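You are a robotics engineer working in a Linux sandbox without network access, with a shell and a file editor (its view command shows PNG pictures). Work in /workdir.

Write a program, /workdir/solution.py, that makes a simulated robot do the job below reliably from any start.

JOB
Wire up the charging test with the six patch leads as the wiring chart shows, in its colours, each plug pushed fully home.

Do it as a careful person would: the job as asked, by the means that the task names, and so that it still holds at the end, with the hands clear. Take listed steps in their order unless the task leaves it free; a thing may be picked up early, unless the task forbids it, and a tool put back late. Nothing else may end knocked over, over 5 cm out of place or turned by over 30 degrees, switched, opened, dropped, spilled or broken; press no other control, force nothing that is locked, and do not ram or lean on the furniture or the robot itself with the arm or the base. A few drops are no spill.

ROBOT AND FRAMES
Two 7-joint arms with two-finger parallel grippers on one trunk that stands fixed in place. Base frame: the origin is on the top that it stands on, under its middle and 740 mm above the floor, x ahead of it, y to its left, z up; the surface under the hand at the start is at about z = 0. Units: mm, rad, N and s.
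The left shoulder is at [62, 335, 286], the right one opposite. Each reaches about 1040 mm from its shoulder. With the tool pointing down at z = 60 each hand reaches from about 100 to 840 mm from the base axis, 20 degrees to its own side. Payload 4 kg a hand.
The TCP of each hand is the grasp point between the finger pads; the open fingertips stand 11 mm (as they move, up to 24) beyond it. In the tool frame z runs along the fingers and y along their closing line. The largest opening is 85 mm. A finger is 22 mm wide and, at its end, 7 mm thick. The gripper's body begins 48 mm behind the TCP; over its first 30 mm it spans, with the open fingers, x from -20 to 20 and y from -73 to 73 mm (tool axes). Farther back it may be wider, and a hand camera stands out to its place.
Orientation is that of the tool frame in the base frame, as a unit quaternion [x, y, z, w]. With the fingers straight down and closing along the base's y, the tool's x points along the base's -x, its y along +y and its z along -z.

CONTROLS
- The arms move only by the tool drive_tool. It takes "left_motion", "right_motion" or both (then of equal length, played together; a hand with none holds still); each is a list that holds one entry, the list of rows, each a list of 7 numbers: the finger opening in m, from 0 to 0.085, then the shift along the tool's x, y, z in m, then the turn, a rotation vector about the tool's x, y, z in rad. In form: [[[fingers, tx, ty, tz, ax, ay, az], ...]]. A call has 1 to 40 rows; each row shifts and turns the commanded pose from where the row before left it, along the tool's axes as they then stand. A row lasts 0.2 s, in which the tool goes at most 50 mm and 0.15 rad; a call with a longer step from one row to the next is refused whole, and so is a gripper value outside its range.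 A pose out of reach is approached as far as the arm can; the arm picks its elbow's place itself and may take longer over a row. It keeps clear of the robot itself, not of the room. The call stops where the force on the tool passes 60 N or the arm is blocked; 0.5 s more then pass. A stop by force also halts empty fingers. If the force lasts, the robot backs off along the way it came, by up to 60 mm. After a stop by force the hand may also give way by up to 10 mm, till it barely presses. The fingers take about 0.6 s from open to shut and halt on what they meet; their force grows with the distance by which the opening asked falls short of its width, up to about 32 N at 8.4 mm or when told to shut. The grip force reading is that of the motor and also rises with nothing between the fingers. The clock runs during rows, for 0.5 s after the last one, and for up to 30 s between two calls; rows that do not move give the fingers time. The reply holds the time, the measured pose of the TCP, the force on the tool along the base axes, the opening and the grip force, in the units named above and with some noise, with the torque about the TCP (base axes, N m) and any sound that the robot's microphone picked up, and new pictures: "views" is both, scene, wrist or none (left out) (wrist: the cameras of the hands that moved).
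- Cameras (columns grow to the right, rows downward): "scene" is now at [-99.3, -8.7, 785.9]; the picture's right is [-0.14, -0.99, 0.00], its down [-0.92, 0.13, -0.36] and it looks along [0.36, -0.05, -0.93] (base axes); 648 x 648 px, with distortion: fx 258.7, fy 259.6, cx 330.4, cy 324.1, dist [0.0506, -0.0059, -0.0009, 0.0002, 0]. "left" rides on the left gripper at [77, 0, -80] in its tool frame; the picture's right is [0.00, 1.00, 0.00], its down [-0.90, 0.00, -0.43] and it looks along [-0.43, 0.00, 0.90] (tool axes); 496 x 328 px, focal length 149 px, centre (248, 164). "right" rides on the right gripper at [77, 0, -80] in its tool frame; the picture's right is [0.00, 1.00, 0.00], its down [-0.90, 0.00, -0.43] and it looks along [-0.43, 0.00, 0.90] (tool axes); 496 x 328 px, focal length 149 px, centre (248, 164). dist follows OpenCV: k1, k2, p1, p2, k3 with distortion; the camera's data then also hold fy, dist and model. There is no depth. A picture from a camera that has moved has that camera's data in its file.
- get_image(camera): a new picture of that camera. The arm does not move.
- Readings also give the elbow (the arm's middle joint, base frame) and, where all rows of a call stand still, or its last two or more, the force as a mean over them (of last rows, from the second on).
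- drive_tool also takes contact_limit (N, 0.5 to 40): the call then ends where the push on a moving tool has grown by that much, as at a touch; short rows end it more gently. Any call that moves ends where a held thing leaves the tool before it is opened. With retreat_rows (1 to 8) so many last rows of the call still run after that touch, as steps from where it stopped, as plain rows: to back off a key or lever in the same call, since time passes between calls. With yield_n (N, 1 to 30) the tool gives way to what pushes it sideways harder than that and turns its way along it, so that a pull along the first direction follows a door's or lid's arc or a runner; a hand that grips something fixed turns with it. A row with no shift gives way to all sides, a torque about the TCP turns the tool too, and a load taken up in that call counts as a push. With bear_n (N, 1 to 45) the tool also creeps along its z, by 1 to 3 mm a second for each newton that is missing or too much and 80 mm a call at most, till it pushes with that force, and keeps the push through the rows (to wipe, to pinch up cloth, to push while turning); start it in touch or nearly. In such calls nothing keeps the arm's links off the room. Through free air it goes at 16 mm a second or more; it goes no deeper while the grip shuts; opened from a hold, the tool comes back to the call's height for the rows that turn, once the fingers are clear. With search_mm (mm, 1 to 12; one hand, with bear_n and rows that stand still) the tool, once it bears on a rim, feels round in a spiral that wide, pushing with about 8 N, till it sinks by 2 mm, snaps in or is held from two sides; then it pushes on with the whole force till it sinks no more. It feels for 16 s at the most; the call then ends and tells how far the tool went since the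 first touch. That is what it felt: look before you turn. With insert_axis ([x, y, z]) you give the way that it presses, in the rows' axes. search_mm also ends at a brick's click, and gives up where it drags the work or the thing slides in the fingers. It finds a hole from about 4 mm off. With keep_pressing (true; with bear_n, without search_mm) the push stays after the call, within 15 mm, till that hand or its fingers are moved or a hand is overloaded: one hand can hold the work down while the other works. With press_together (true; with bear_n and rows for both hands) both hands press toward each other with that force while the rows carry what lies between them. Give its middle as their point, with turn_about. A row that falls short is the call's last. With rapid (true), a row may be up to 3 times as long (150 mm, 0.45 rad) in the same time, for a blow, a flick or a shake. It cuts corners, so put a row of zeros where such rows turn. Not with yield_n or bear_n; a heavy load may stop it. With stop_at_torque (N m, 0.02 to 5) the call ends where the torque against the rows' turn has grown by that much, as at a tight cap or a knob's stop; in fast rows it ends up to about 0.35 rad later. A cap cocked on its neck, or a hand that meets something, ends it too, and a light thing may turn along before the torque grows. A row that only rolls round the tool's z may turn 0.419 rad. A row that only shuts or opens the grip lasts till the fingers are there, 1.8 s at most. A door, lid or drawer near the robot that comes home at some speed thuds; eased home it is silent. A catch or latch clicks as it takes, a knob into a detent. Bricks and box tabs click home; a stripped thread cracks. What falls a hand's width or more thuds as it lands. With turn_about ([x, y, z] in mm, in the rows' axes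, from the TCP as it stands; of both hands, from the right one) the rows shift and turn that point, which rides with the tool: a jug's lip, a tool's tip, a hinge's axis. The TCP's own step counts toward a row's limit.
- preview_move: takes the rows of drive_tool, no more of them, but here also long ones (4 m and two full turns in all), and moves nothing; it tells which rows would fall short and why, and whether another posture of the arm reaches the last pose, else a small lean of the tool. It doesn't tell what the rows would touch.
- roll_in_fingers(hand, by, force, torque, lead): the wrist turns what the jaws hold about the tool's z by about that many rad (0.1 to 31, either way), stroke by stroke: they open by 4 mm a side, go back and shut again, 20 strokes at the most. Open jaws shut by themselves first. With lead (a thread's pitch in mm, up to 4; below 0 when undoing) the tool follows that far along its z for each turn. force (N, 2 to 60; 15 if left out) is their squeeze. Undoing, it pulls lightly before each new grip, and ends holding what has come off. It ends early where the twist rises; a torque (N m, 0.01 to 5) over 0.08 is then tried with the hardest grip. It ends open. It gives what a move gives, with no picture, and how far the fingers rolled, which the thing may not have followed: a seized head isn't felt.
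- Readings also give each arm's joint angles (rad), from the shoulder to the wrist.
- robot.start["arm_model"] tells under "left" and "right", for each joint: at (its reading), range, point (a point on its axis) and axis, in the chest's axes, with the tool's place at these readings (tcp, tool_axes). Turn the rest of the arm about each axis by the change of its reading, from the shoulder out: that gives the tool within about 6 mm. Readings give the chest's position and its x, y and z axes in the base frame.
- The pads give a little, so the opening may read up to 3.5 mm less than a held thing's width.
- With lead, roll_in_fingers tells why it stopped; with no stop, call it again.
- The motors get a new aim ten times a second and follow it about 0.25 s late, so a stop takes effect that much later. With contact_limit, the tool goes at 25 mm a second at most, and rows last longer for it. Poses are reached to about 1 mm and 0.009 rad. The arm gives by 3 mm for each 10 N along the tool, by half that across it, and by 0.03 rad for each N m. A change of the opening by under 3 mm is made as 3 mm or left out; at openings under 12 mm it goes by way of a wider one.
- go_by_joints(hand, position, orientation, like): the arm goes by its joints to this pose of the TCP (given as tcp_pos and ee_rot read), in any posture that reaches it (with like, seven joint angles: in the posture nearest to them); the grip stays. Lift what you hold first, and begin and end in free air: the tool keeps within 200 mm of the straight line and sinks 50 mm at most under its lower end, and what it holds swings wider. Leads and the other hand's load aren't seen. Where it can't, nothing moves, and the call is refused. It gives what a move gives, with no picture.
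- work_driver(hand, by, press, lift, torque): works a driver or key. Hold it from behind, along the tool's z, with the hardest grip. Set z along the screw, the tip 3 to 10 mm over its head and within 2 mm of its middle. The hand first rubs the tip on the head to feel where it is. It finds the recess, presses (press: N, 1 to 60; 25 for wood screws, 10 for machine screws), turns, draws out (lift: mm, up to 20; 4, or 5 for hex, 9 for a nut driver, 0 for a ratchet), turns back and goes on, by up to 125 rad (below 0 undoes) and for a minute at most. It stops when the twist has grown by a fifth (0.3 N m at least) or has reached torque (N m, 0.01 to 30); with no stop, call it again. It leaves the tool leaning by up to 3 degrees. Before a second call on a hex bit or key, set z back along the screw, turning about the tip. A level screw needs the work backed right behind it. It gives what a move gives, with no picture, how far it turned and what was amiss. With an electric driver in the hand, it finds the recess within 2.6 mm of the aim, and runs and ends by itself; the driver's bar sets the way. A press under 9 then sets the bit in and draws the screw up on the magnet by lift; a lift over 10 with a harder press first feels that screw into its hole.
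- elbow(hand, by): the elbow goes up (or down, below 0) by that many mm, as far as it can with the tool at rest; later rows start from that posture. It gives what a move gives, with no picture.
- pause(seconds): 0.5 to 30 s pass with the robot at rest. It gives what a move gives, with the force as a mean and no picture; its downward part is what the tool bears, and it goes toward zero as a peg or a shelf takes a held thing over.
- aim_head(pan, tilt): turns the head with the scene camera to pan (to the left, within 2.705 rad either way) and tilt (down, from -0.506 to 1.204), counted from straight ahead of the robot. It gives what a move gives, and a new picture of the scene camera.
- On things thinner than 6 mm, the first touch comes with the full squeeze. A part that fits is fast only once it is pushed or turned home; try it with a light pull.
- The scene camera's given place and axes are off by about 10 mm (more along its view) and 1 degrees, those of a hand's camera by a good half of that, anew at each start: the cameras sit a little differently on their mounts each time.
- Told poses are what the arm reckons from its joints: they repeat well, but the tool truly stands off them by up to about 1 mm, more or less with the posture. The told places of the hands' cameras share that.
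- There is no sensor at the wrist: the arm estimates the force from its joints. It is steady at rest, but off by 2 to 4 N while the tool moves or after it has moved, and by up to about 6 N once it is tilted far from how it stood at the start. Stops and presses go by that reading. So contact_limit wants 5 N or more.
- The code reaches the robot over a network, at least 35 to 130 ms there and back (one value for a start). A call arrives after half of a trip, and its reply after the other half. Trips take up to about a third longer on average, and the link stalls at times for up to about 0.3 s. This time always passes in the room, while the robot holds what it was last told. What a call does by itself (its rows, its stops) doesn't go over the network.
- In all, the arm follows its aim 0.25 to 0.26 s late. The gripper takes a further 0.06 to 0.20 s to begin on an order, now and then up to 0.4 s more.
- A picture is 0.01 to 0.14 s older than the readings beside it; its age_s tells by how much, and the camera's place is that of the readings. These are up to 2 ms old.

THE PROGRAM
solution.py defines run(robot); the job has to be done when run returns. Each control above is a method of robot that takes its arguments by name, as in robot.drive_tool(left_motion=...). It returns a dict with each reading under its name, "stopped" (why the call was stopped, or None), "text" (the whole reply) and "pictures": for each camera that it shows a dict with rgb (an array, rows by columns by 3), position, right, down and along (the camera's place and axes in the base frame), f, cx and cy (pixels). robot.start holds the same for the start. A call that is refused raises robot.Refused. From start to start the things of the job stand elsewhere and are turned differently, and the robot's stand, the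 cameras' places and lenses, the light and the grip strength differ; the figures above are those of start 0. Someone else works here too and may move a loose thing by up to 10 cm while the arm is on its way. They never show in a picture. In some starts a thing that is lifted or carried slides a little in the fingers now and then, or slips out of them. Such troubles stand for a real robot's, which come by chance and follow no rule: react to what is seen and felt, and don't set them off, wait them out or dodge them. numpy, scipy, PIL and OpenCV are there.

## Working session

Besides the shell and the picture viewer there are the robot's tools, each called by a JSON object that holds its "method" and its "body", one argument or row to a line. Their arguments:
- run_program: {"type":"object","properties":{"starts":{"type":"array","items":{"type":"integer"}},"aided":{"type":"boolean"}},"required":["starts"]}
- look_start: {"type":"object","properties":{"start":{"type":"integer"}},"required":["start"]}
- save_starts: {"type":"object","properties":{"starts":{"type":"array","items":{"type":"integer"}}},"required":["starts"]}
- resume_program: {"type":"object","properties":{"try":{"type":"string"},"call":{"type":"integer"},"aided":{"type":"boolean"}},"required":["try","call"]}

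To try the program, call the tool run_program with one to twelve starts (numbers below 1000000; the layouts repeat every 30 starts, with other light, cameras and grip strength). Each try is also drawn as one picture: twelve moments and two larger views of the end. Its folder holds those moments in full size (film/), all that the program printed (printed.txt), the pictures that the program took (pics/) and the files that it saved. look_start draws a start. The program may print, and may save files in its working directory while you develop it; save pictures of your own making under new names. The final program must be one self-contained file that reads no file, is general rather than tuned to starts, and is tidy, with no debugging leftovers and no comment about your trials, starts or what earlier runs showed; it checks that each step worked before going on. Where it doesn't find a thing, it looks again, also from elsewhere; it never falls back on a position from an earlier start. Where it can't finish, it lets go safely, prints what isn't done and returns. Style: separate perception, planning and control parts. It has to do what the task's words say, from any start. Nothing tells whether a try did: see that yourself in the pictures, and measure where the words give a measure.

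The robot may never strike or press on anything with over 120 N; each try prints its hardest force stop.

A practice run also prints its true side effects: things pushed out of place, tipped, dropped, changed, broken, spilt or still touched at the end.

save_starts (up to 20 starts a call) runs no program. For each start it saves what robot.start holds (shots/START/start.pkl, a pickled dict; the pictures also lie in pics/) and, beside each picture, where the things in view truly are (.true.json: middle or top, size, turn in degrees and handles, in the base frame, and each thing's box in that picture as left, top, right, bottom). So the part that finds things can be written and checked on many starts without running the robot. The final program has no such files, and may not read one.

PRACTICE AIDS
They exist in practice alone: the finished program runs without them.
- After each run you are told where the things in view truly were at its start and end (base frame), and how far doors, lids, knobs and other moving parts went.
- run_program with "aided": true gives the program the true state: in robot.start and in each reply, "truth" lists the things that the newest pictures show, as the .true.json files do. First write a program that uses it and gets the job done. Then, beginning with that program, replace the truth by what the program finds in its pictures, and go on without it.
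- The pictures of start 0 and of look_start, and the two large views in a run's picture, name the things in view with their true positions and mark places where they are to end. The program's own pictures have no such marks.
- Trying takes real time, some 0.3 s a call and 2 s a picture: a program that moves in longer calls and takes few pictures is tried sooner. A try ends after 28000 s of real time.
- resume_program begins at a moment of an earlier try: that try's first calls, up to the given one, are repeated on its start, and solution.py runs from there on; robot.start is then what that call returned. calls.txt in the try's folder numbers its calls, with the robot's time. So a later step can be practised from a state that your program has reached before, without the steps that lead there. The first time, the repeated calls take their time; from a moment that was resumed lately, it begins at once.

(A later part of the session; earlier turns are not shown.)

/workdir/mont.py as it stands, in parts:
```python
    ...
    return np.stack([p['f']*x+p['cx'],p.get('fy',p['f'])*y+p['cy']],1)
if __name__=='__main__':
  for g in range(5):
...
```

View /workdir/view/m0.png

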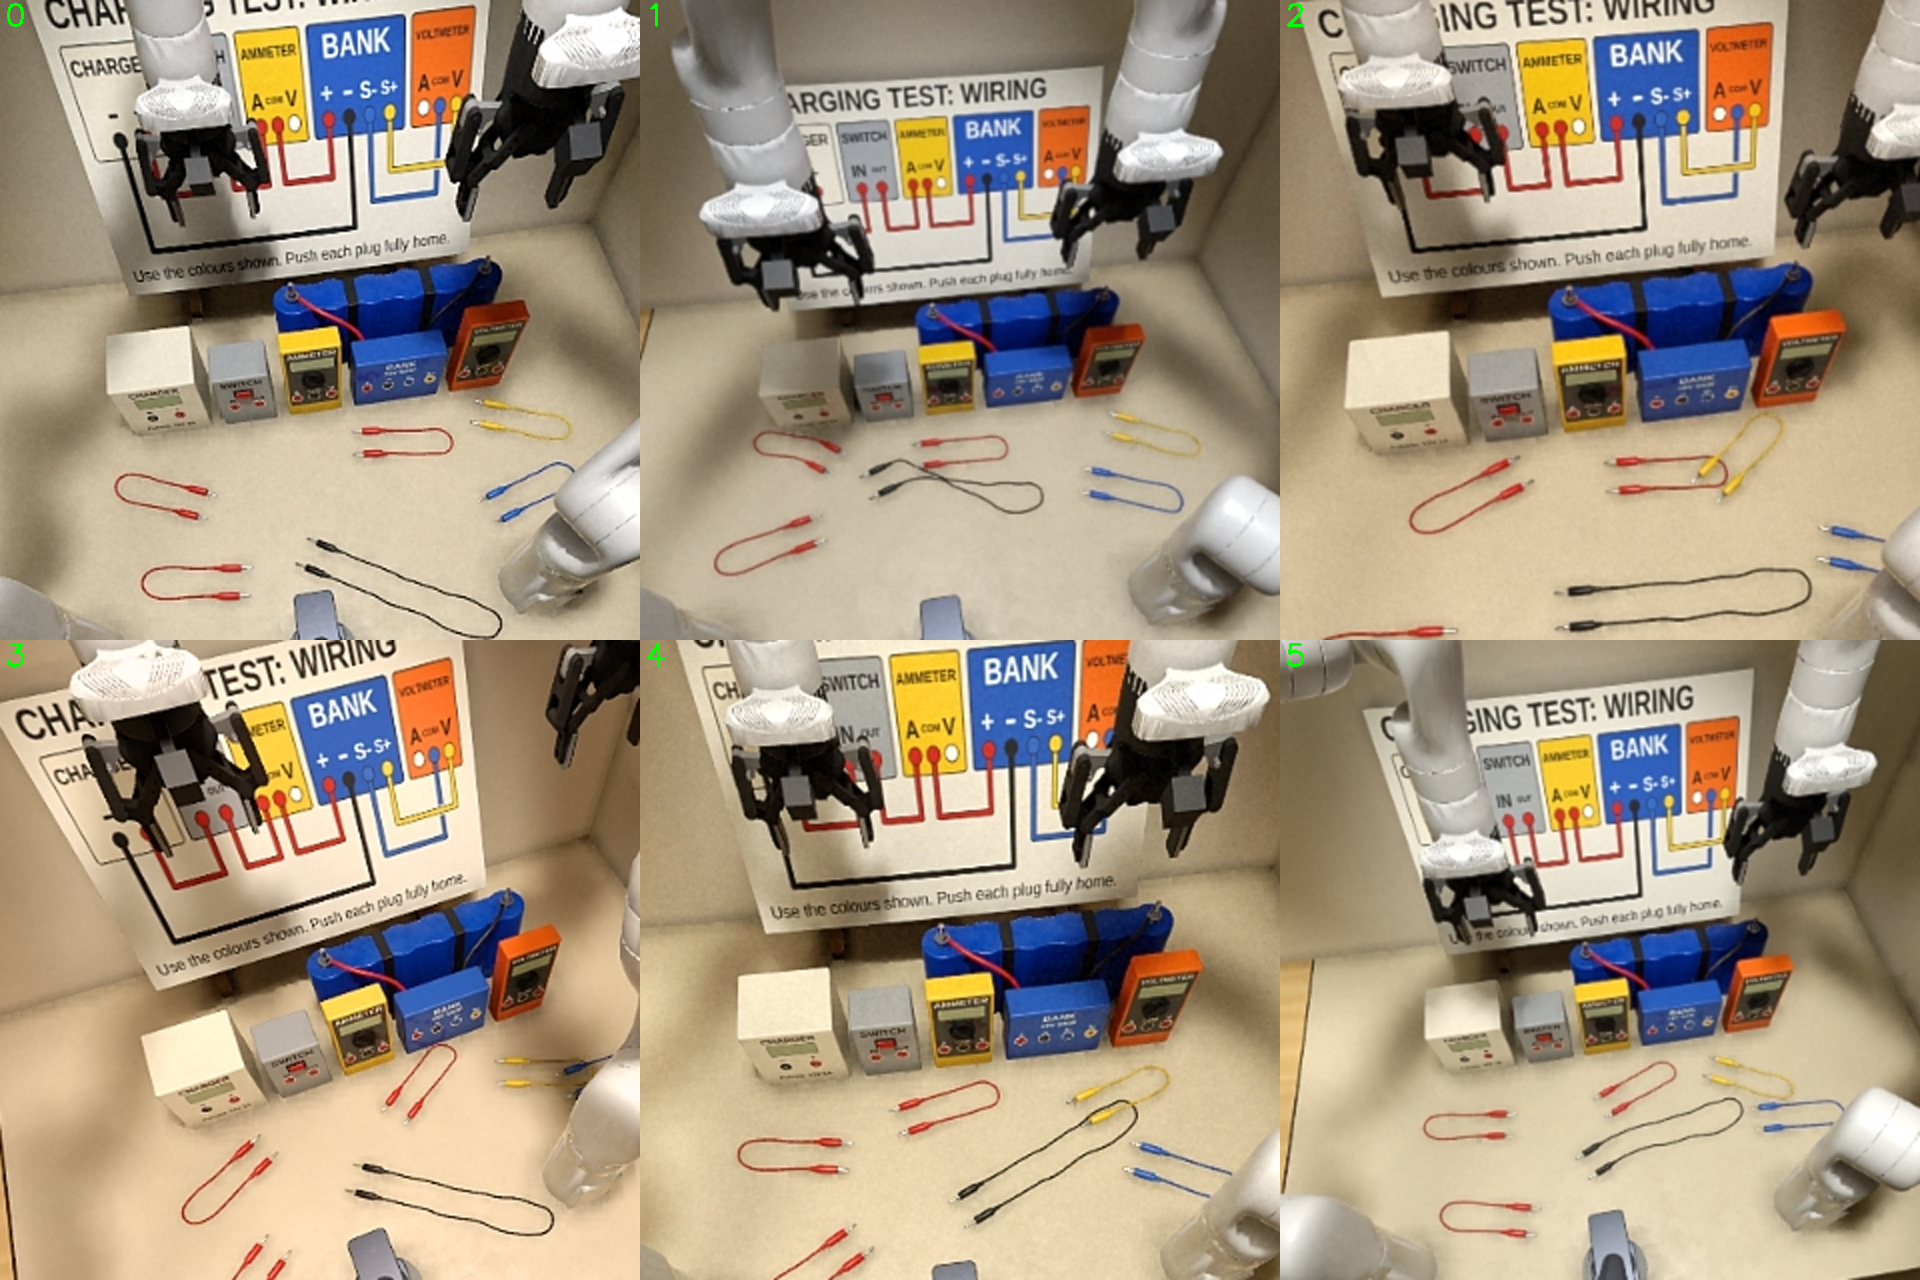

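View /workdir/view/m1.png

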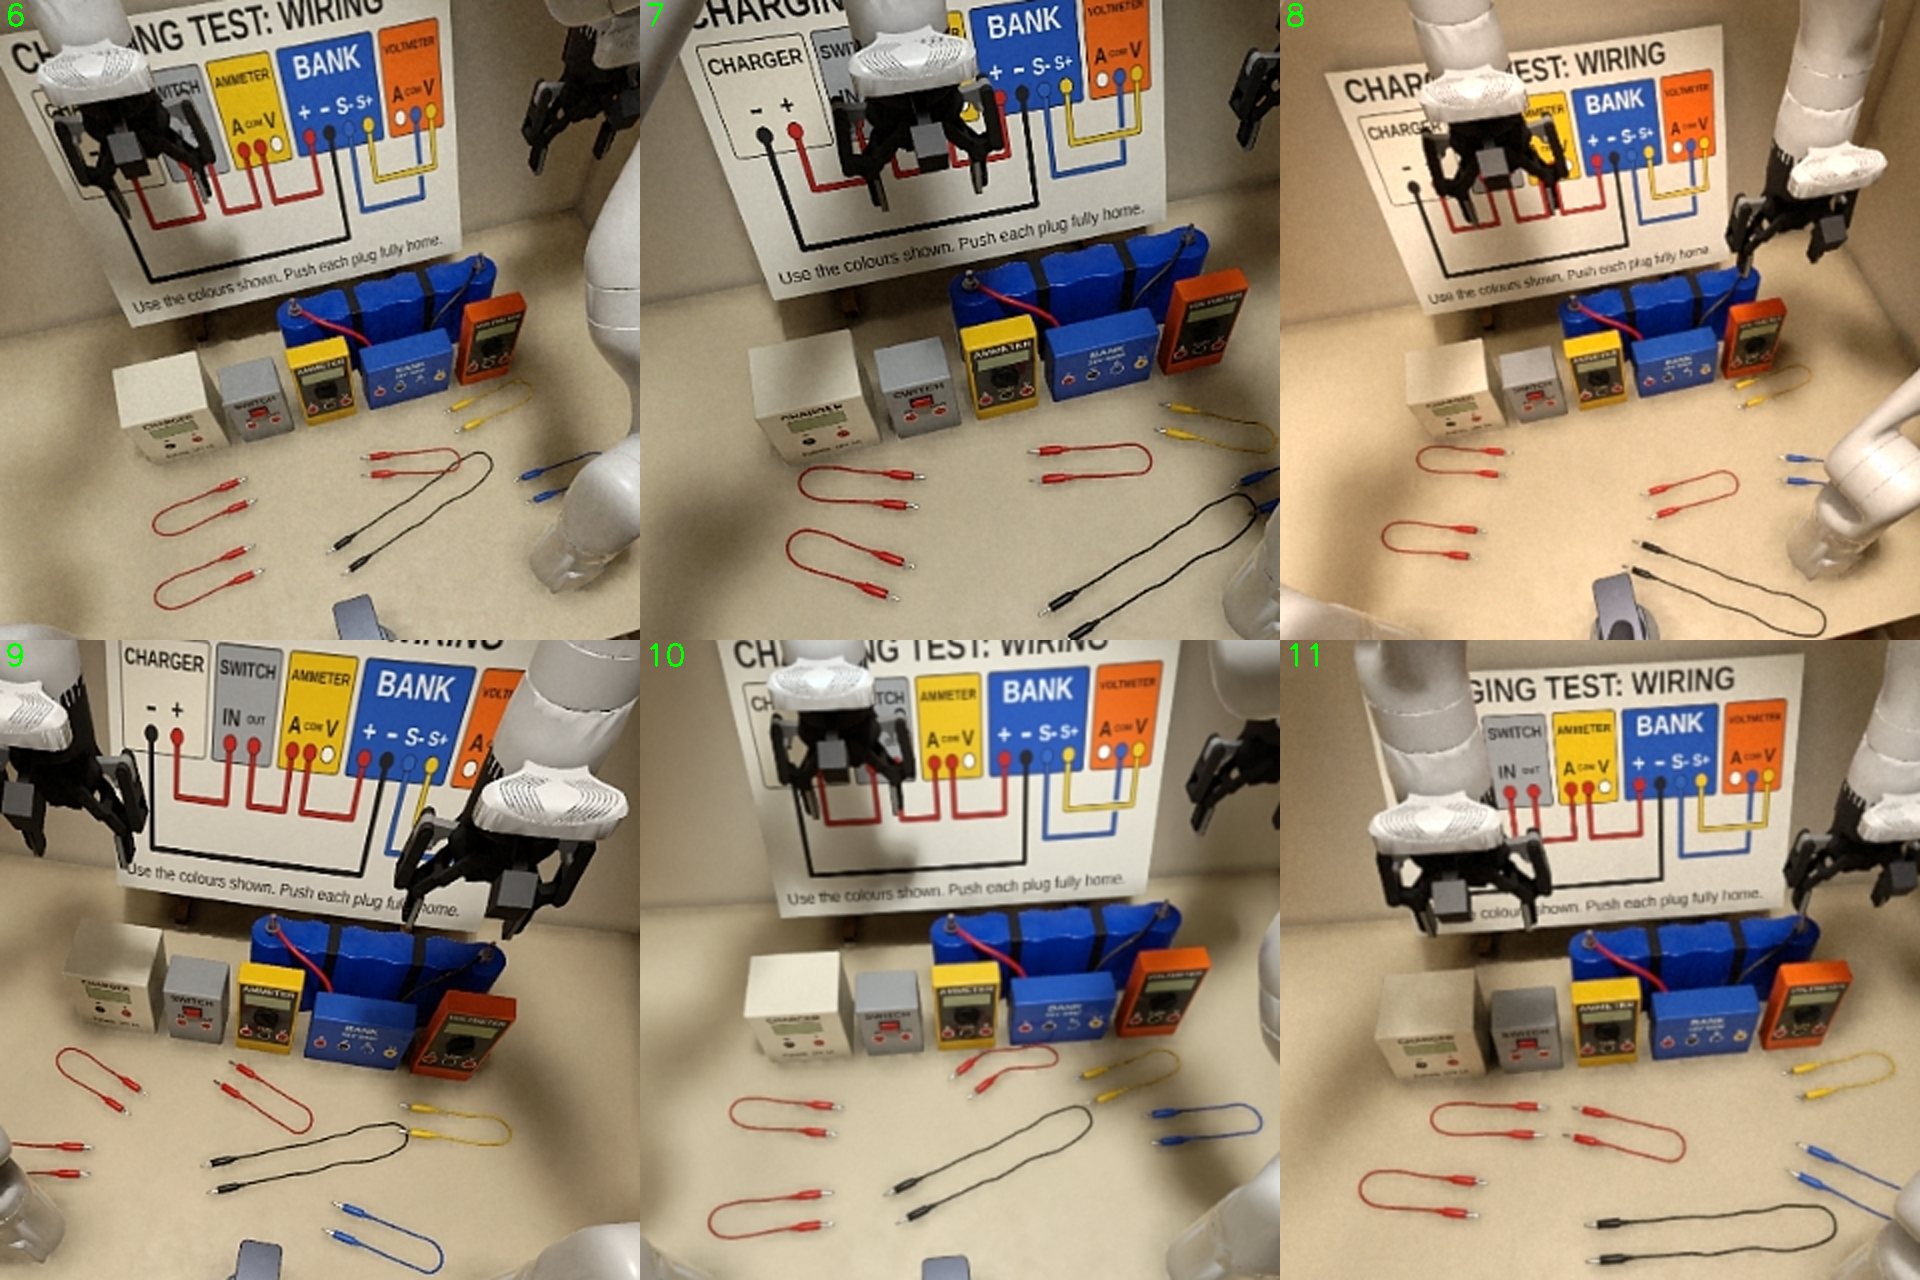

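View /workdir/view/m2.png

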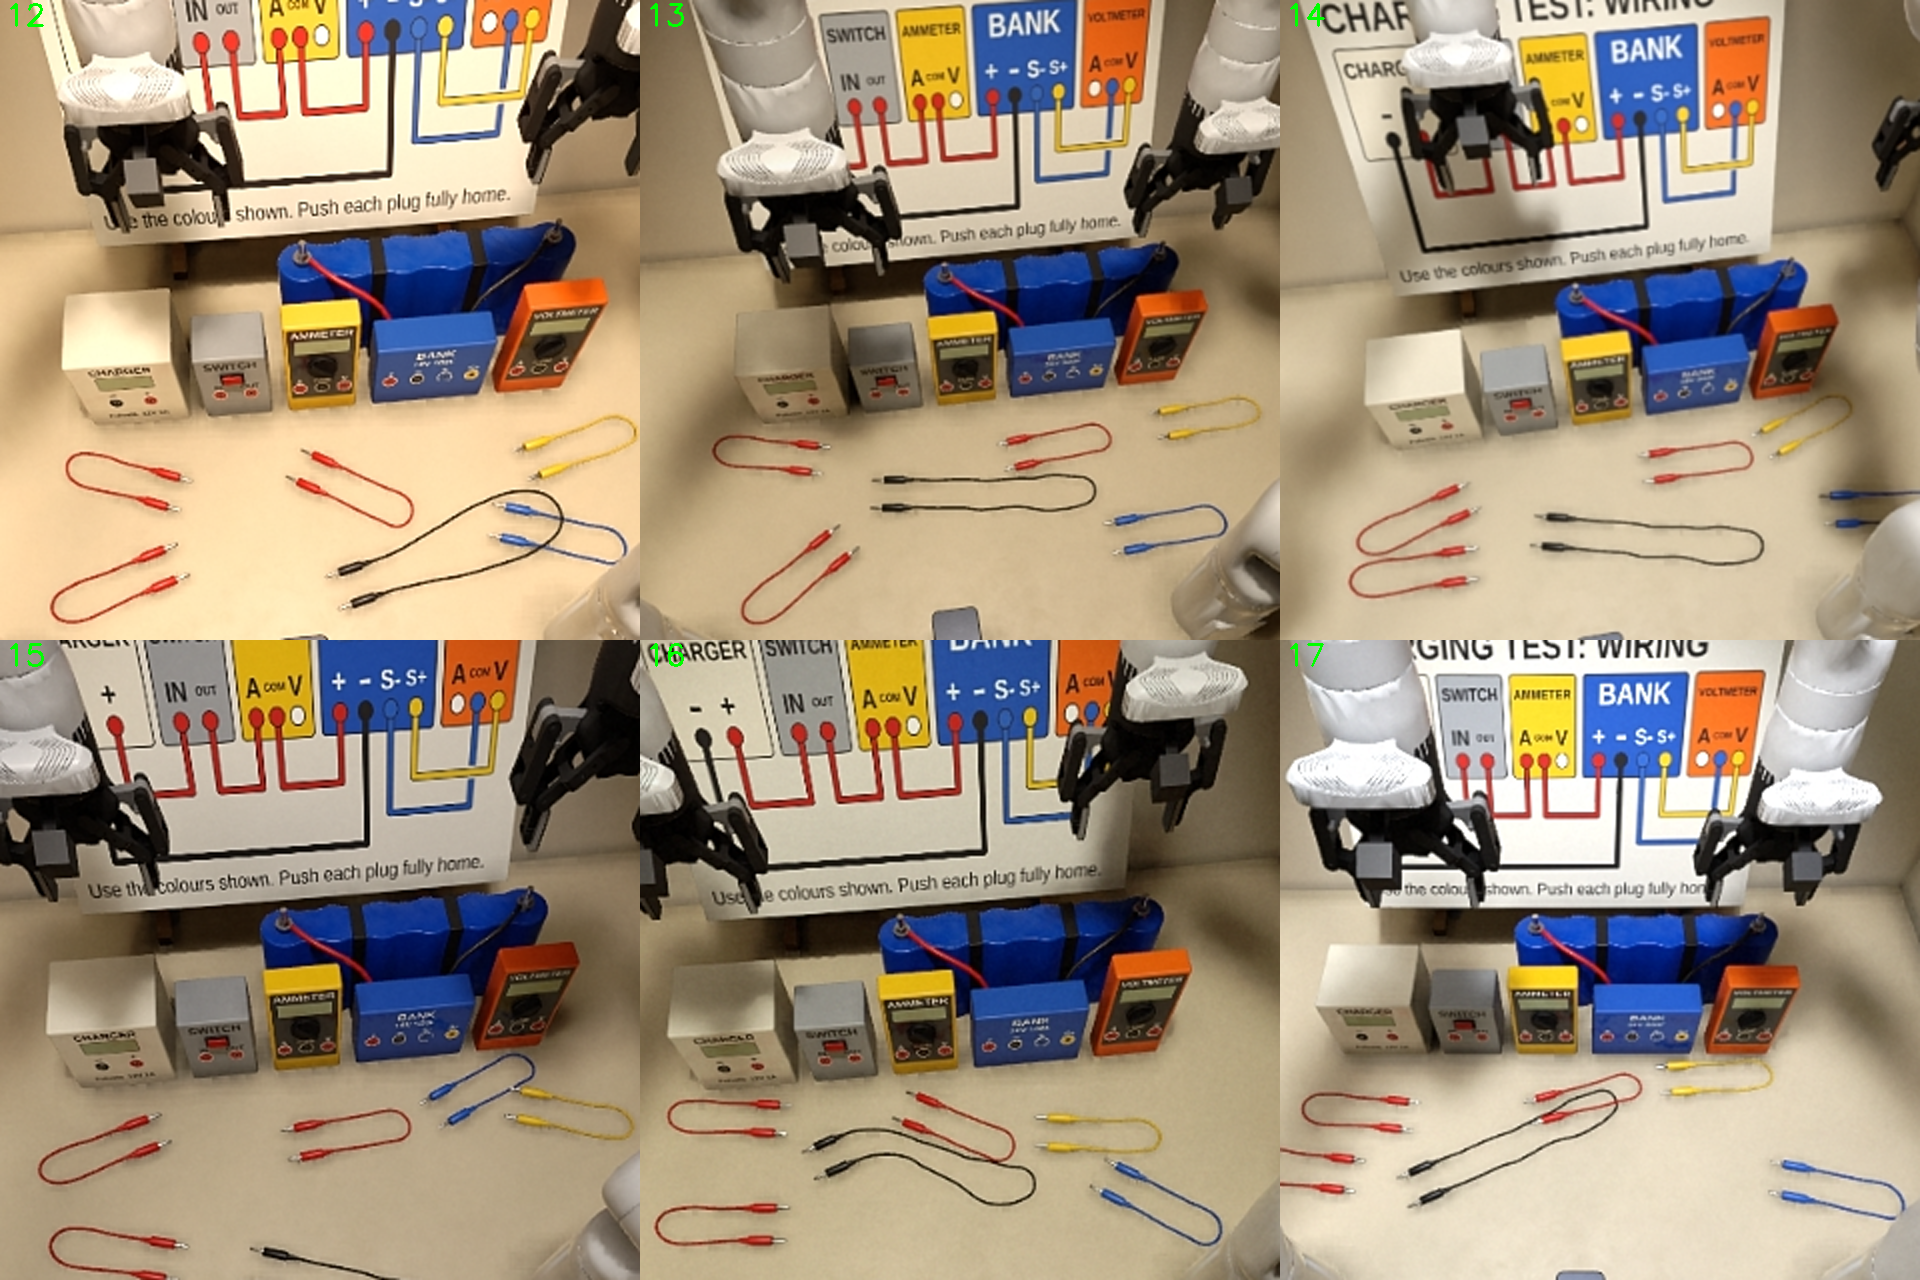

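View /workdir/view/m3.png

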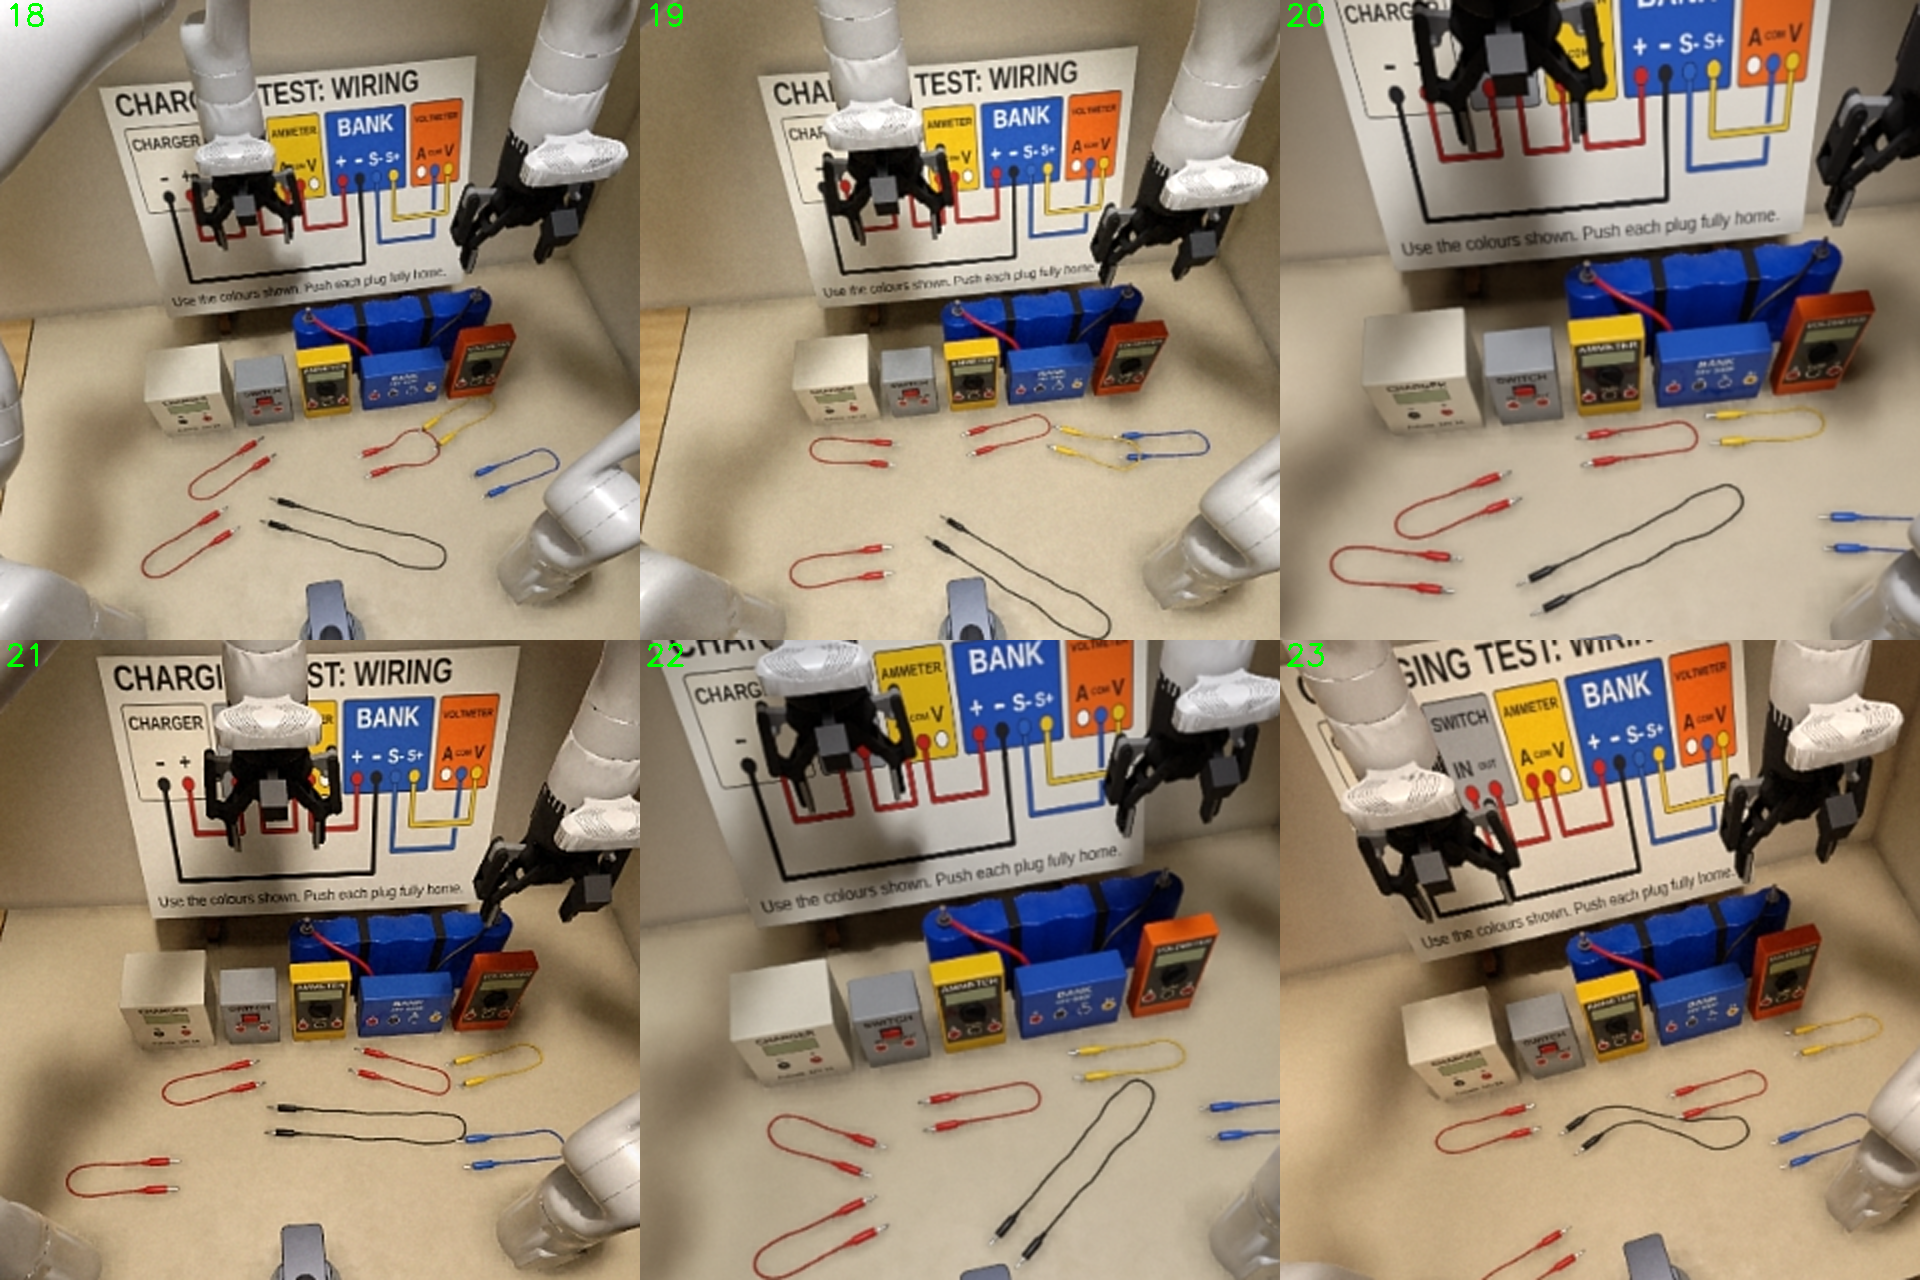

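View /workdir/view/m4.png

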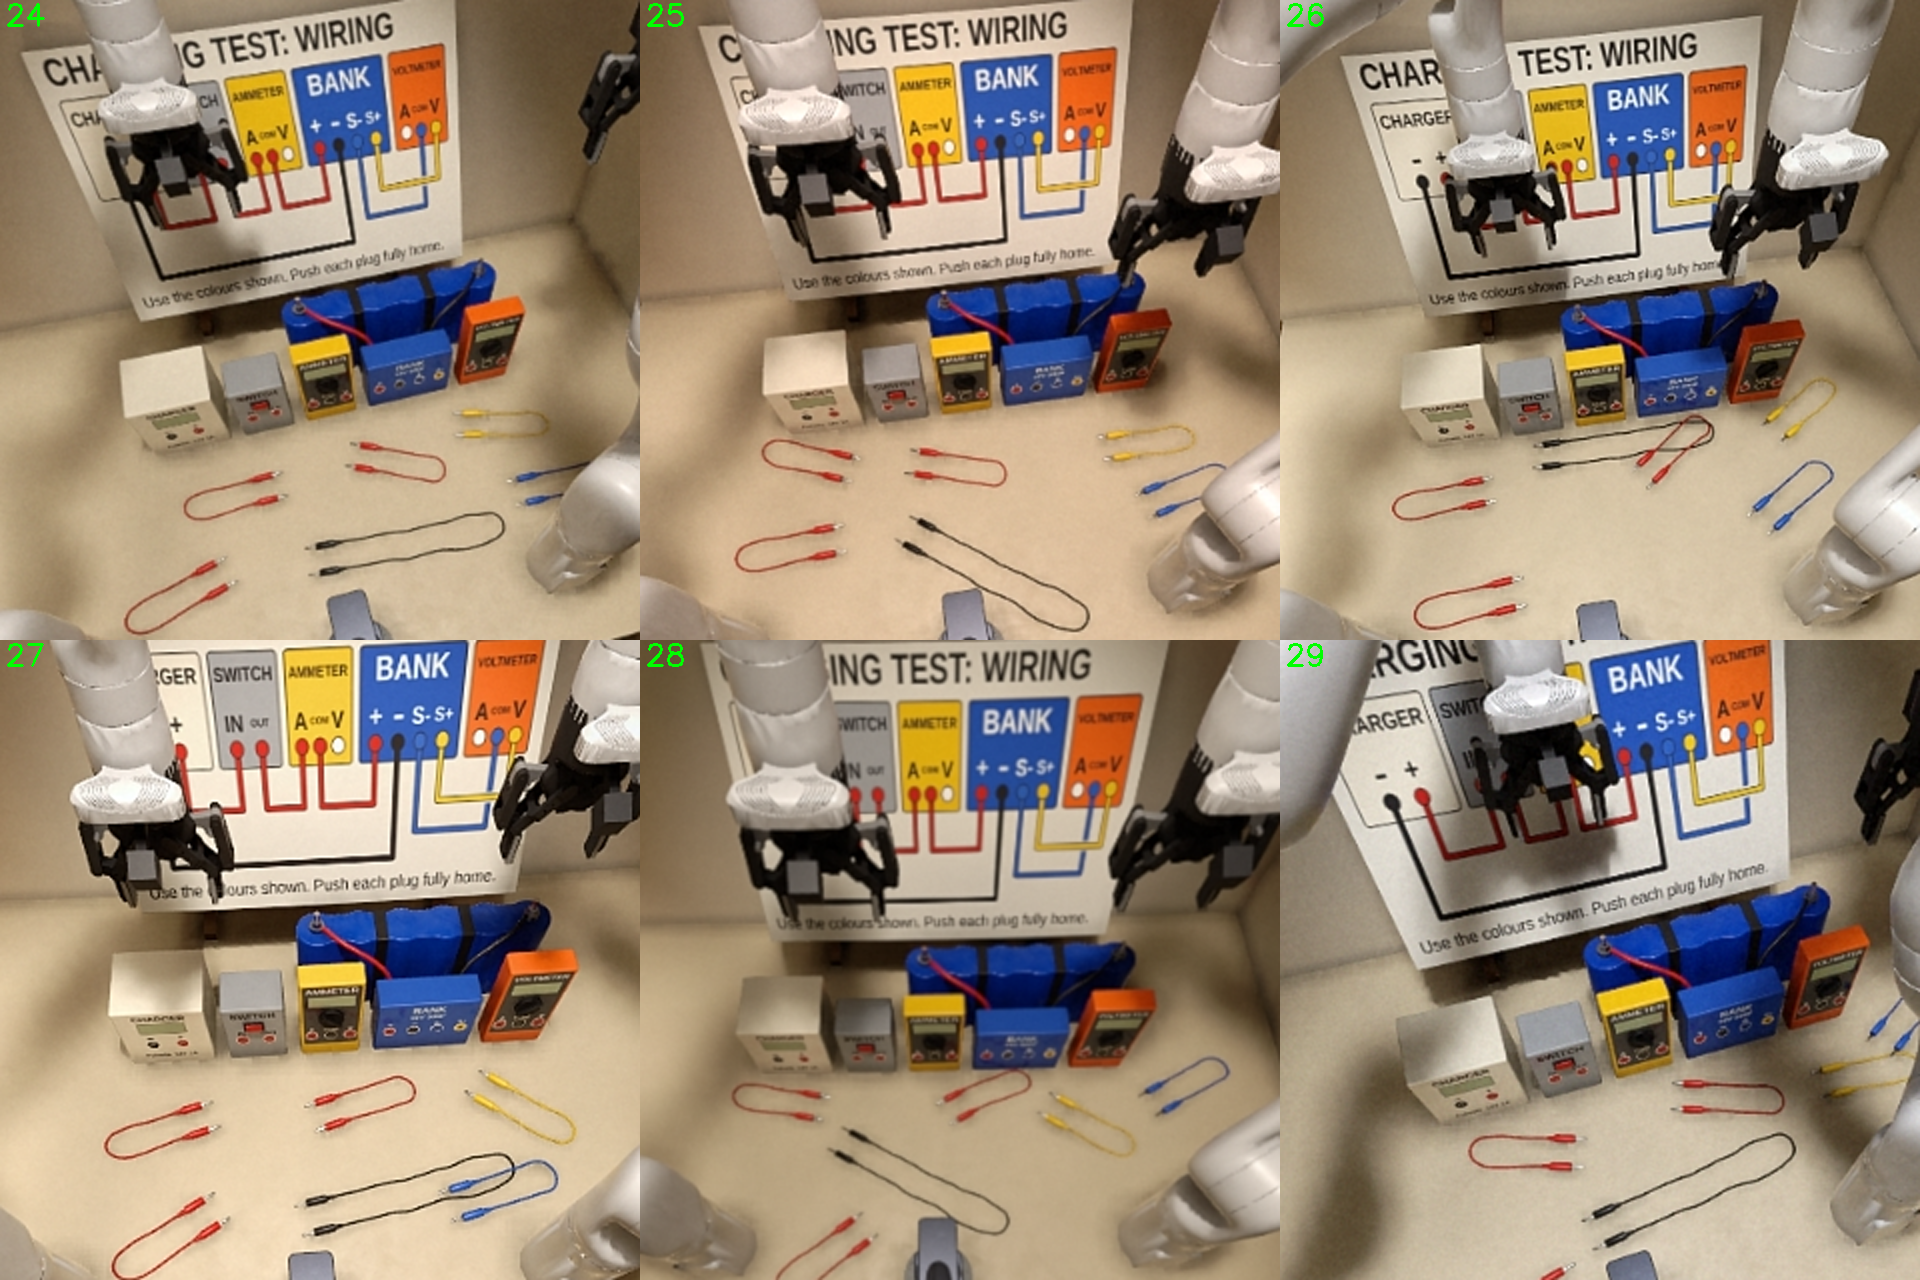

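```bash
cd /workdir; cat > solution.py <<'E'
import numpy as np, pickle
from scipy.spatial.transform import Rotation as Rot

def pose_R(yaw, tilt):
    """pin direction yaw, tool leaning so that its z points forward by tilt; camera behind"""
    c,s=np.cos(tilt),np.sin(tilt)
    R0=np.array([[-c,0,s],[0,1,0],[-s,0,-c]])
    return Rot.from_euler('z',yaw).as_matrix()@R0

class Bot:
    def __init__(s,robot):
        s.r=robot; s.last=robot.start; s.log=[]
        s.grip={'left':0.085,'right':0.085}
    def pose(s,h):
        return np.array(s.last[h+'_tcp_pos'],float),Rot.from_quat(s.last[h+'_ee_rot']).as_matrix()
    def rows(s,h,p,R,step=40,astep=0.12,g=None):
        p0,R0=s.pose(h)
        if g is not None: s.grip[h]=g
        rv=Rot.from_matrix(R0.T@R).as_rotvec()
        n=int(max(1,np.ceil(np.linalg.norm(p-p0)/step),np.ceil(np.linalg.norm(rv)/astep)))
        out=[];Rc=R0
        for i in range(n):
            d=Rc.T@(p-p0)/n/1000
            out.append([s.grip[h],*map(float,d),*map(float,rv/n)])
            Rc=Rc@Rot.from_rotvec(rv/n).as_matrix()
        return out
    def move(s,h,p,R,step=40,astep=0.12,g=None,views='none',**k):
        p=np.array(p,float)
        rows=s.rows(h,p,R,step,astep,g)
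        s.last=s.r.drive_tool(**{h+'_motion':[rows]},views=views,**k)
        s.log.append(s.last)
        q,Q=s.pose(h)
        print(h,'t',s.last['time_s'],'err',np.round(q-p,1),round(Rot.from_matrix(Q.T@R).magnitude(),4),s.last['stopped'],s.last[h+'_joint angles'],s.last[h+'_ft_force'],s.last[h+'_gripper_width'])
        return s.last

def run(robot):
    b=Bot(robot)
    print(robot.start.keys())
    d=np.radians
    b.move('right',[300,-450,400],pose_R(d(-30),0),views='both')
    print(b.last['text'])
    b.move('left',[330,150,250],pose_R(0,0),views='both')
    for y in (150,50,-50,-150,-250):
        b.move('left',[370,y,70],pose_R(0,d(35)),views='wrist')
    for y in (-250,-150,-50,50,150):
        b.move('left',[340,y,140],pose_R(0,d(45)),views='wrist')
    b.move('left',[300,150,60],pose_R(0,d(20)),g=0.012,views='both')
    print(b.last['text'])
    pickle.dump(b.log,open('log.pkl','wb'))
E
```

```text
(no output)
```

{"method": "run_program", "body": {
  "starts": [0],
  "aided": true
}}

```text
start 0: the program ran to its end; ended at 22 s after 13 calls; force stops 0; side effects: none; picture: runs/004_start0/film.png
truly, at the start (base frame, mm): red patch lead middle [150.0, 208.0, 3.0]; red banana plug middle [113.0, 125.0, 6.0], turned 8.0 degrees; red banana plug middle [157.0, 117.0, 6.0], turned 156.0 degrees; red patch lead middle [314.0, 248.0, 3.0]; red banana plug middle [258.0, 177.0, 6.0], turned -7.0 degrees; red banana plug middle [298.0, 159.0, 6.0], turned 141.0 degrees; red patch lead middle [329.0, -221.0, 3.0]; red banana plug middle [319.0, -130.0, 6.0], turned 33.0 degrees; red banana plug middle [362.0, -136.0, 6.0], turned 142.0 degrees; black patch lead middle [64.0, -157.0, 2.0]; black banana plug middle [133.0,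 -4.0, 6.0], turned -25.0 degrees; black banana plug middle [170.0, -27.0, 6.0], turned -26.0 degrees; yellow patch lead middle [326.0, -430.0, 3.0]; yellow banana plug middle [339.0, -340.0, 6.0], turned 134.0 degrees; yellow banana plug middle [380.0, -357.0, 6.0], turned 12.0 degrees; blue patch lead middle [217.0, -407.0, 3.0]
truly, at the end (base frame, mm): red patch lead middle [150.0, 208.0, 3.0]; red banana plug middle [113.0, 125.0, 6.0], turned 8.0 degrees; red banana plug middle [157.0, 117.0, 6.0], turned 156.0 degrees; red patch lead middle [314.0, 248.0, 3.0]; red banana plug middle [258.0, 177.0, 6.0], turned -7.0 degrees; red banana plug middle [298.0, 159.0, 6.0], turned 141.0 degrees; red patch lead middle [329.0, -221.0, 3.0]; red banana plug middle [319.0, -130.0, 6.0], turned 33.0 degrees; red banana plug middle [362.0, -136.0, 6.0], turned 142.0 degrees; black patch lead middle [64.0, -157.0, 2.0]; black banana plug middle [133.0, -4.0, 6.0], turned -25.0 degrees; black banana plug middle [170.0, -27.0, 6.0], turned -26.0 degrees; yellow patch lead middle [326.0, -430.0, 3.0]; yellow banana plug middle [339.0, -340.0, 6.0], turned 134.0 degrees; yellow banana plug middle [380.0, -357.0, 6.0], turned 12.0 degrees; blue patch lead middle [217.0, -407.0, 3.0]
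0.632, 0.948, 1.688, 0.515, 1.815, 2.232]
right_elbow: [18.9, -571.0, 628.0]
right joints allow a turn about the tool's z of: [6.109, -1.047]
chest position: [-0.1, 0.1, 285.7]
chest axes: [[1.0, -0.0001, 0.0], [0.0001, 1.0, 0.0], [0.0, 0.0, 1.0]]
head pan, tilt: [-0.143, 1.201]
left t 3.9 err [-0.5  0.   0.3] 0.0049 None [0.183, 0.129, -0.449, 1.932, 0.063, 1.093, 2.484] [1.5, -0.3, -0.4] 85.2
left t 7.5 err [-4.7 -0.2 17.7] 0.0623 None [0.679, 0.482, -0.284, 2.531, 1.915, 0.595, 0.36] [-0.9, -0.3, 2.0] 85.2
left t 8.8 err [-0.1 -0.8 -0.8] 0.0074 None [0.897, 0.644, -0.309, 2.292, 1.662, 0.728, 0.443] [-0.3, 0.3, 0.5] 85.2
left t 10.2 err [-0.2  0.4  0.4] 0.0064 None [0.99, 0.733, -0.347, 2.007, 1.415, 0.81, 0.684] [-2.0, 0.1, 1.2] 85.2
left t 11.4 err [ 0.2 -0.5  0.1] 0.0057 None [1.061, 0.867, -0.391, 1.655, 1.234, 0.956, 0.929] [-1.8, 0.6, 1.1] 85.2
left t 13.4 err [0.4 0.  1.5] 0.0035 None [1.143, 1.028, -0.414, 1.25, 1.133, 1.11, 1.138] [-2.3, 1.3, 0.9] 85.2
left t 15.1 err [-0.2  0.2 -1. ] 0.0037 None [1.285, 0.941, -0.353, 1.299, 1.185, 1.236, 1.037] [-1.0, 1.3, 1.1] 85.2
left t 16.4 err [-0.1  1.2 -0.2] 0.0064 None [1.227, 0.763, -0.339, 1.71, 1.25, 1.105, 0.82] [-2.5, 0.1, 0.6] 85.2
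left t 17.6 err [-0.4 -0.1  1.5] 0.0055 None [1.173, 0.62, -0.328, 2.035, 1.328, 1.007, 0.646] [-1.4, 0.4, 2.2] 85.2
left t 18.8 err [ 0.4 -0.7 -0.6] 0.0042 None [1.112, 0.506, -0.311, 2.353, 1.504, 0.915, 0.417] [-1.7, 0.4, 1.7] 85.2
left t 20.0 err [  0.3 -38.    0.3] 0.0031 None [0.942, 0.473, -0.452, 2.532, 1.634, 0.958, 0.271] [-1.4, -0.7, 1.5] 85.2
left t 22.0 err [-1.1 -1.   0.1] 0.004 None [0.094, 1.173, -1.51, 2.532, 1.564, 1.515, 0.52] [-0.2, -0.3, 2.0] 11.6
time_s: 22.0
left_tcp_pos: [298.9, 149.0, 60.1]
left_ee_rot: [-0.002, 0.985, 0.0, 0.174]
left_ft_force: [-0.2, -0.3, 2.0]
left_wrist_torque: [0.15, 0.12, -0.13]
left_gripper_width: 11.6
left_gripper_force: 0.0
left_joint angles: [0.094, 1.173, -1.51, 2.532, 1.564, 1.515, 0.52]
left_elbow: [445.1, 304.9, 454.8]
right_tcp_pos: [300.0, -450.6, 399.8]
right_ee_rot: [0.259, 0.966, 0.002, 0.001]
right_ft_force: [0.9, 0.5, 0.1]
right_wrist_torque: [0.03, 0.27, 0.0]
right_gripper_width: 85.2
right_gripper_force: 0.1
right_joint angles: [1.372, -0.632, 0.951, 1.686, 0.517, 1.817, 2.234]
right_elbow: [20.0, -570.9, 629.2]
left joints allow a turn about the tool's z of: [2.443, -3.491]
chest position: [-0.1, 0.1, 285.7]
chest axes: [[1.0, 0.0, 0.0], [0.0, 1.0, 0.0], [0.0, 0.0, 1.0]]
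head pan, tilt: [-0.143, 1.201]
```

```bash
cd /workdir; ls -R runs/004_start0 | head -80; cat runs/004_start0/calls.txt; head -30 runs/004_start0/printed.txt
cat > tile.py <<'E'
import cv2,sys,numpy as np
def tile(files,out,cols=2,sc=2):
    ims=[]
    for f in files:
        im=cv2.imread(f); im=cv2.resize(im,None,fx=sc,fy=sc,interpolation=cv2.INTER_CUBIC)
        cv2.putText(im,f.split('/')[-1],(5,20),0,.6,(0,255,0),2); ims.append(im)
    H=max(i.shape[0] for i in ims);W=max(i.shape[1] for i in ims)
    ims=[cv2.copyMakeBorder(i,0,H-i.shape[0],0,W-i.shape[1],0) for i in ims]
    while len(ims)%cols: ims.append(ims[0]*0)
    cv2.imwrite(out,np.vstack([np.hstack(ims[i:i+cols]) for i in range(0,len(ims),cols)]))
if __name__=='__main__':
    tile(sys.argv[4:],sys.argv[1],int(sys.argv[2]),float(sys.argv[3]))
E
```

```text
runs/004_start0:
calls.txt
film
film.png
log.pkl
pics
printed.txt
solution.py

runs/004_start0/film:
00_0s.png
01_2s.png
02_2s.png
03_4s.png
04_4s.png
05_10s.png
06_10s.png
07_16s.png
08_16s.png
09_22s.png
10_22s.png
11_22s.png

runs/004_start0/pics:
000_left.json
000_left.png
000_right.json
000_right.png
000_scene.json
000_scene.png
001_right.json
001_right.png
001_scene.json
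001_scene.png
002_left.json
002_left.png
002_scene.json
002_scene.png
003_left.json
003_left.png
004_left.json
004_left.png
005_left.json
005_left.png
007_left.json
007_left.png
008_left.json
008_left.png
009_left.json
009_left.png
010_left.json
010_left.png
012_left.json
012_left.png
013_left.json
013_left.png
014_left.json
014_left.png
015_left.json
015_left.png
015_scene.json
015_scene.png
1 1.8 s drive_tool
2 3.9 s drive_tool
3 7.5 s drive_tool
4 8.8 s drive_tool
5 10.2 s drive_tool
6 11.4 s drive_tool
7 13.4 s drive_tool
8 15.1 s drive_tool
9 16.4 s drive_tool
10 17.6 s drive_tool
11 18.8 s drive_tool
12 20.0 s drive_tool
13 22.0 s drive_tool
dict_keys(['stopped', 'text', 'time_s', 'left_tcp_pos', 'left_ee_rot', 'left_ft_force', 'left_wrist_torque', 'left_gripper_width', 'left_gripper_force', 'left_joint angles', 'left_elbow', 'right_tcp_pos', 'right_ee_rot', 'right_ft_force', 'right_wrist_torque', 'right_gripper_width', 'right_gripper_force', 'right_joint angles', 'right_elbow', 'chest position', 'chest axes', 'head pan, tilt', 'truth', 'pictures', 'arm_model'])
right t 1.8 err [-0.8 -0.2 -0.2] 0.0067 None [1.368, -0.632, 0.948, 1.688, 0.515, 1.815, 2.232] [1.2, 0.8, 0.0] 85.2
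time_s: 1.8
left_tcp_pos: [541.8, 44.8, 294.8]
left_ee_rot: [0.0, 1.0, 0.0, 0.001]
left_ft_force: [-0.1, -0.1, 0.0]
left_wrist_torque: [0.06, 0.0, -0.02]
left_gripper_width: 85.2
left_gripper_force: 0.2
left_joint angles: [0.367, 0.653, -0.356, 1.009, 0.215, 1.511, 2.473]
left_elbow: [299.1, 244.1, 621.0]
right_tcp_pos: [299.2, -450.2, 399.8]
right_ee_rot: [0.26, 0.966, 0.003, 0.001]
right_ft_force: [1.2, 0.8, 0.0]
right_wrist_torque: [0.08, 0.4, 0.06]
right_gripper_width: 85.2
right_gripper_force: 0.0
right_joint angles: [1.368, -0.632, 0.948, 1.688, 0.515, 1.815, 2.232]
right_elbow: [18.9, -571.0, 628.0]
right joints allow a turn about the tool's z of: [6.109, -1.047]
chest position: [-0.1, 0.1, 285.7]
chest axes: [[1.0, -0.0001, 0.0], [0.0001, 1.0, 0.0], [0.0, 0.0, 1.0]]
head pan, tilt: [-0.143, 1.201]
left t 3.9 err [-0.5  0.   0.3] 0.0049 None [0.183, 0.129, -0.449, 1.932, 0.063, 1.093, 2.484] [1.5, -0.3, -0.4] 85.2
left t 7.5 err [-4.7 -0.2 17.7] 0.0623 None [0.679, 0.482, -0.284, 2.531, 1.915, 0.595, 0.36] [-0.9, -0.3, 2.0] 85.2
left t 8.8 err [-0.1 -0.8 -0.8] 0.0074 None [0.897, 0.644, -0.309, 2.292, 1.662, 0.728, 0.443] [-0.3, 0.3, 0.5] 85.2
left t 10.2 err [-0.2  0.4  0.4] 0.0064 None [0.99, 0.733, -0.347, 2.007, 1.415, 0.81, 0.684] [-2.0, 0.1, 1.2] 85.2
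left t 11.4 err [ 0.2 -0.5  0.1] 0.0057 None [1.061, 0.867, -0.391, 1.655, 1.234, 0.956, 0.929] [-1.8, 0.6, 1.1] 85.2
left t 13.4 err [0.4 0.  1.5] 0.0035 None [1.143, 1.028, -0.414, 1.25, 1.133, 1.11, 1.138] [-2.3, 1.3, 0.9] 85.2
left t 15.1 err [-0.2  0.2 -1. ] 0.0037 None [1.285, 0.941, -0.353, 1.299, 1.185, 1.236, 1.037] [-1.0, 1.3, 1.1] 85.2
```

View /workdir/runs/004_start0/film.png

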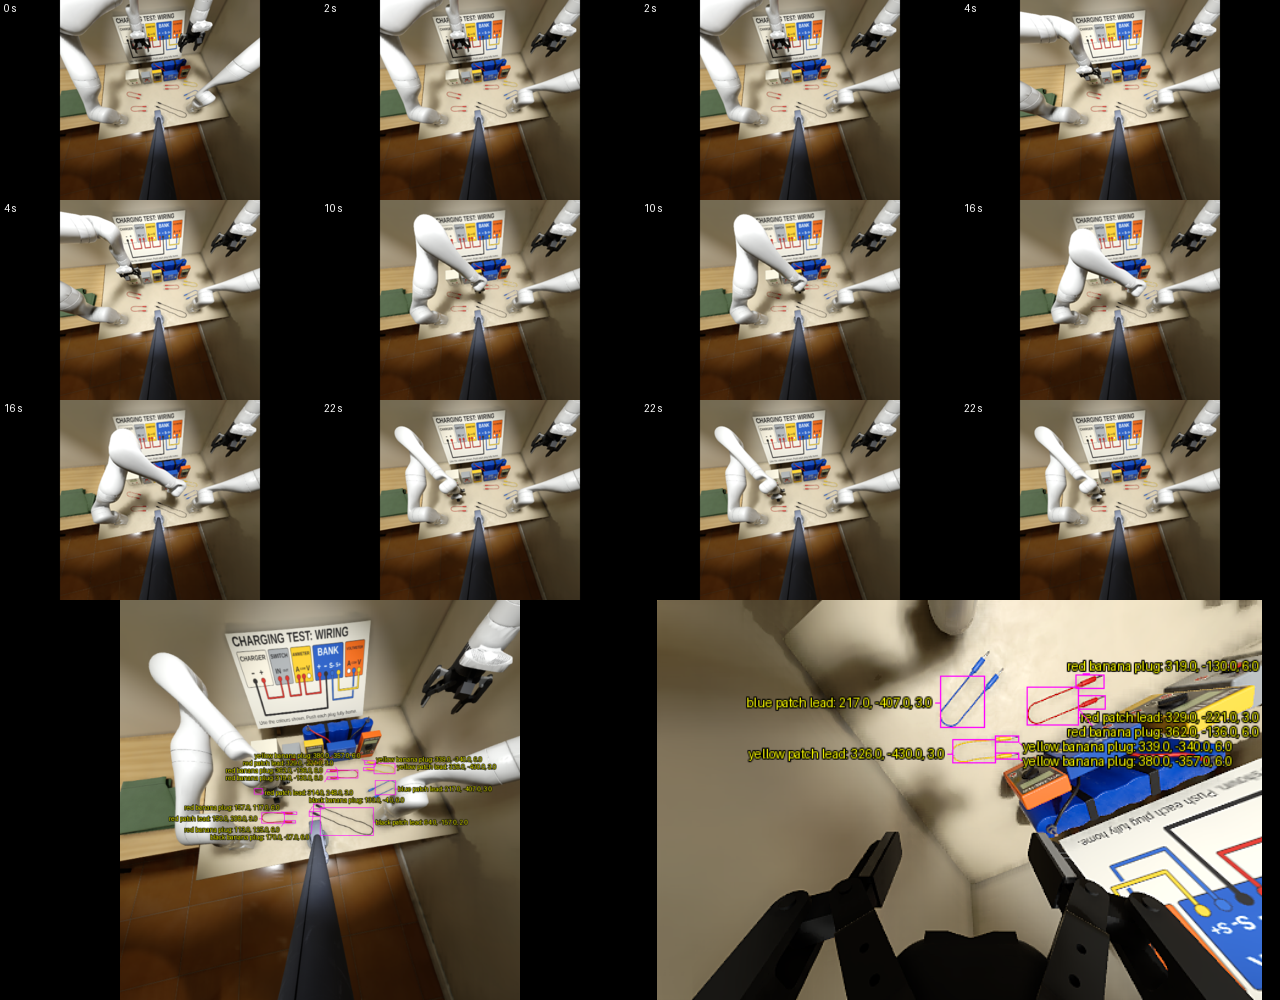

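```bash
cd /workdir; P=runs/004_start0/pics; python3 tile.py view/a.png 2 2 $P/003_left.png $P/004_left.png $P/005_left.png $P/007_left.png $P/008_left.png $P/015_left.png; python3 -c "
import cv2
a=cv2.imread('view/a.png');cv2.imwrite('view/a.png',a[::-1,::-1])"
```

```text
(no output)
```

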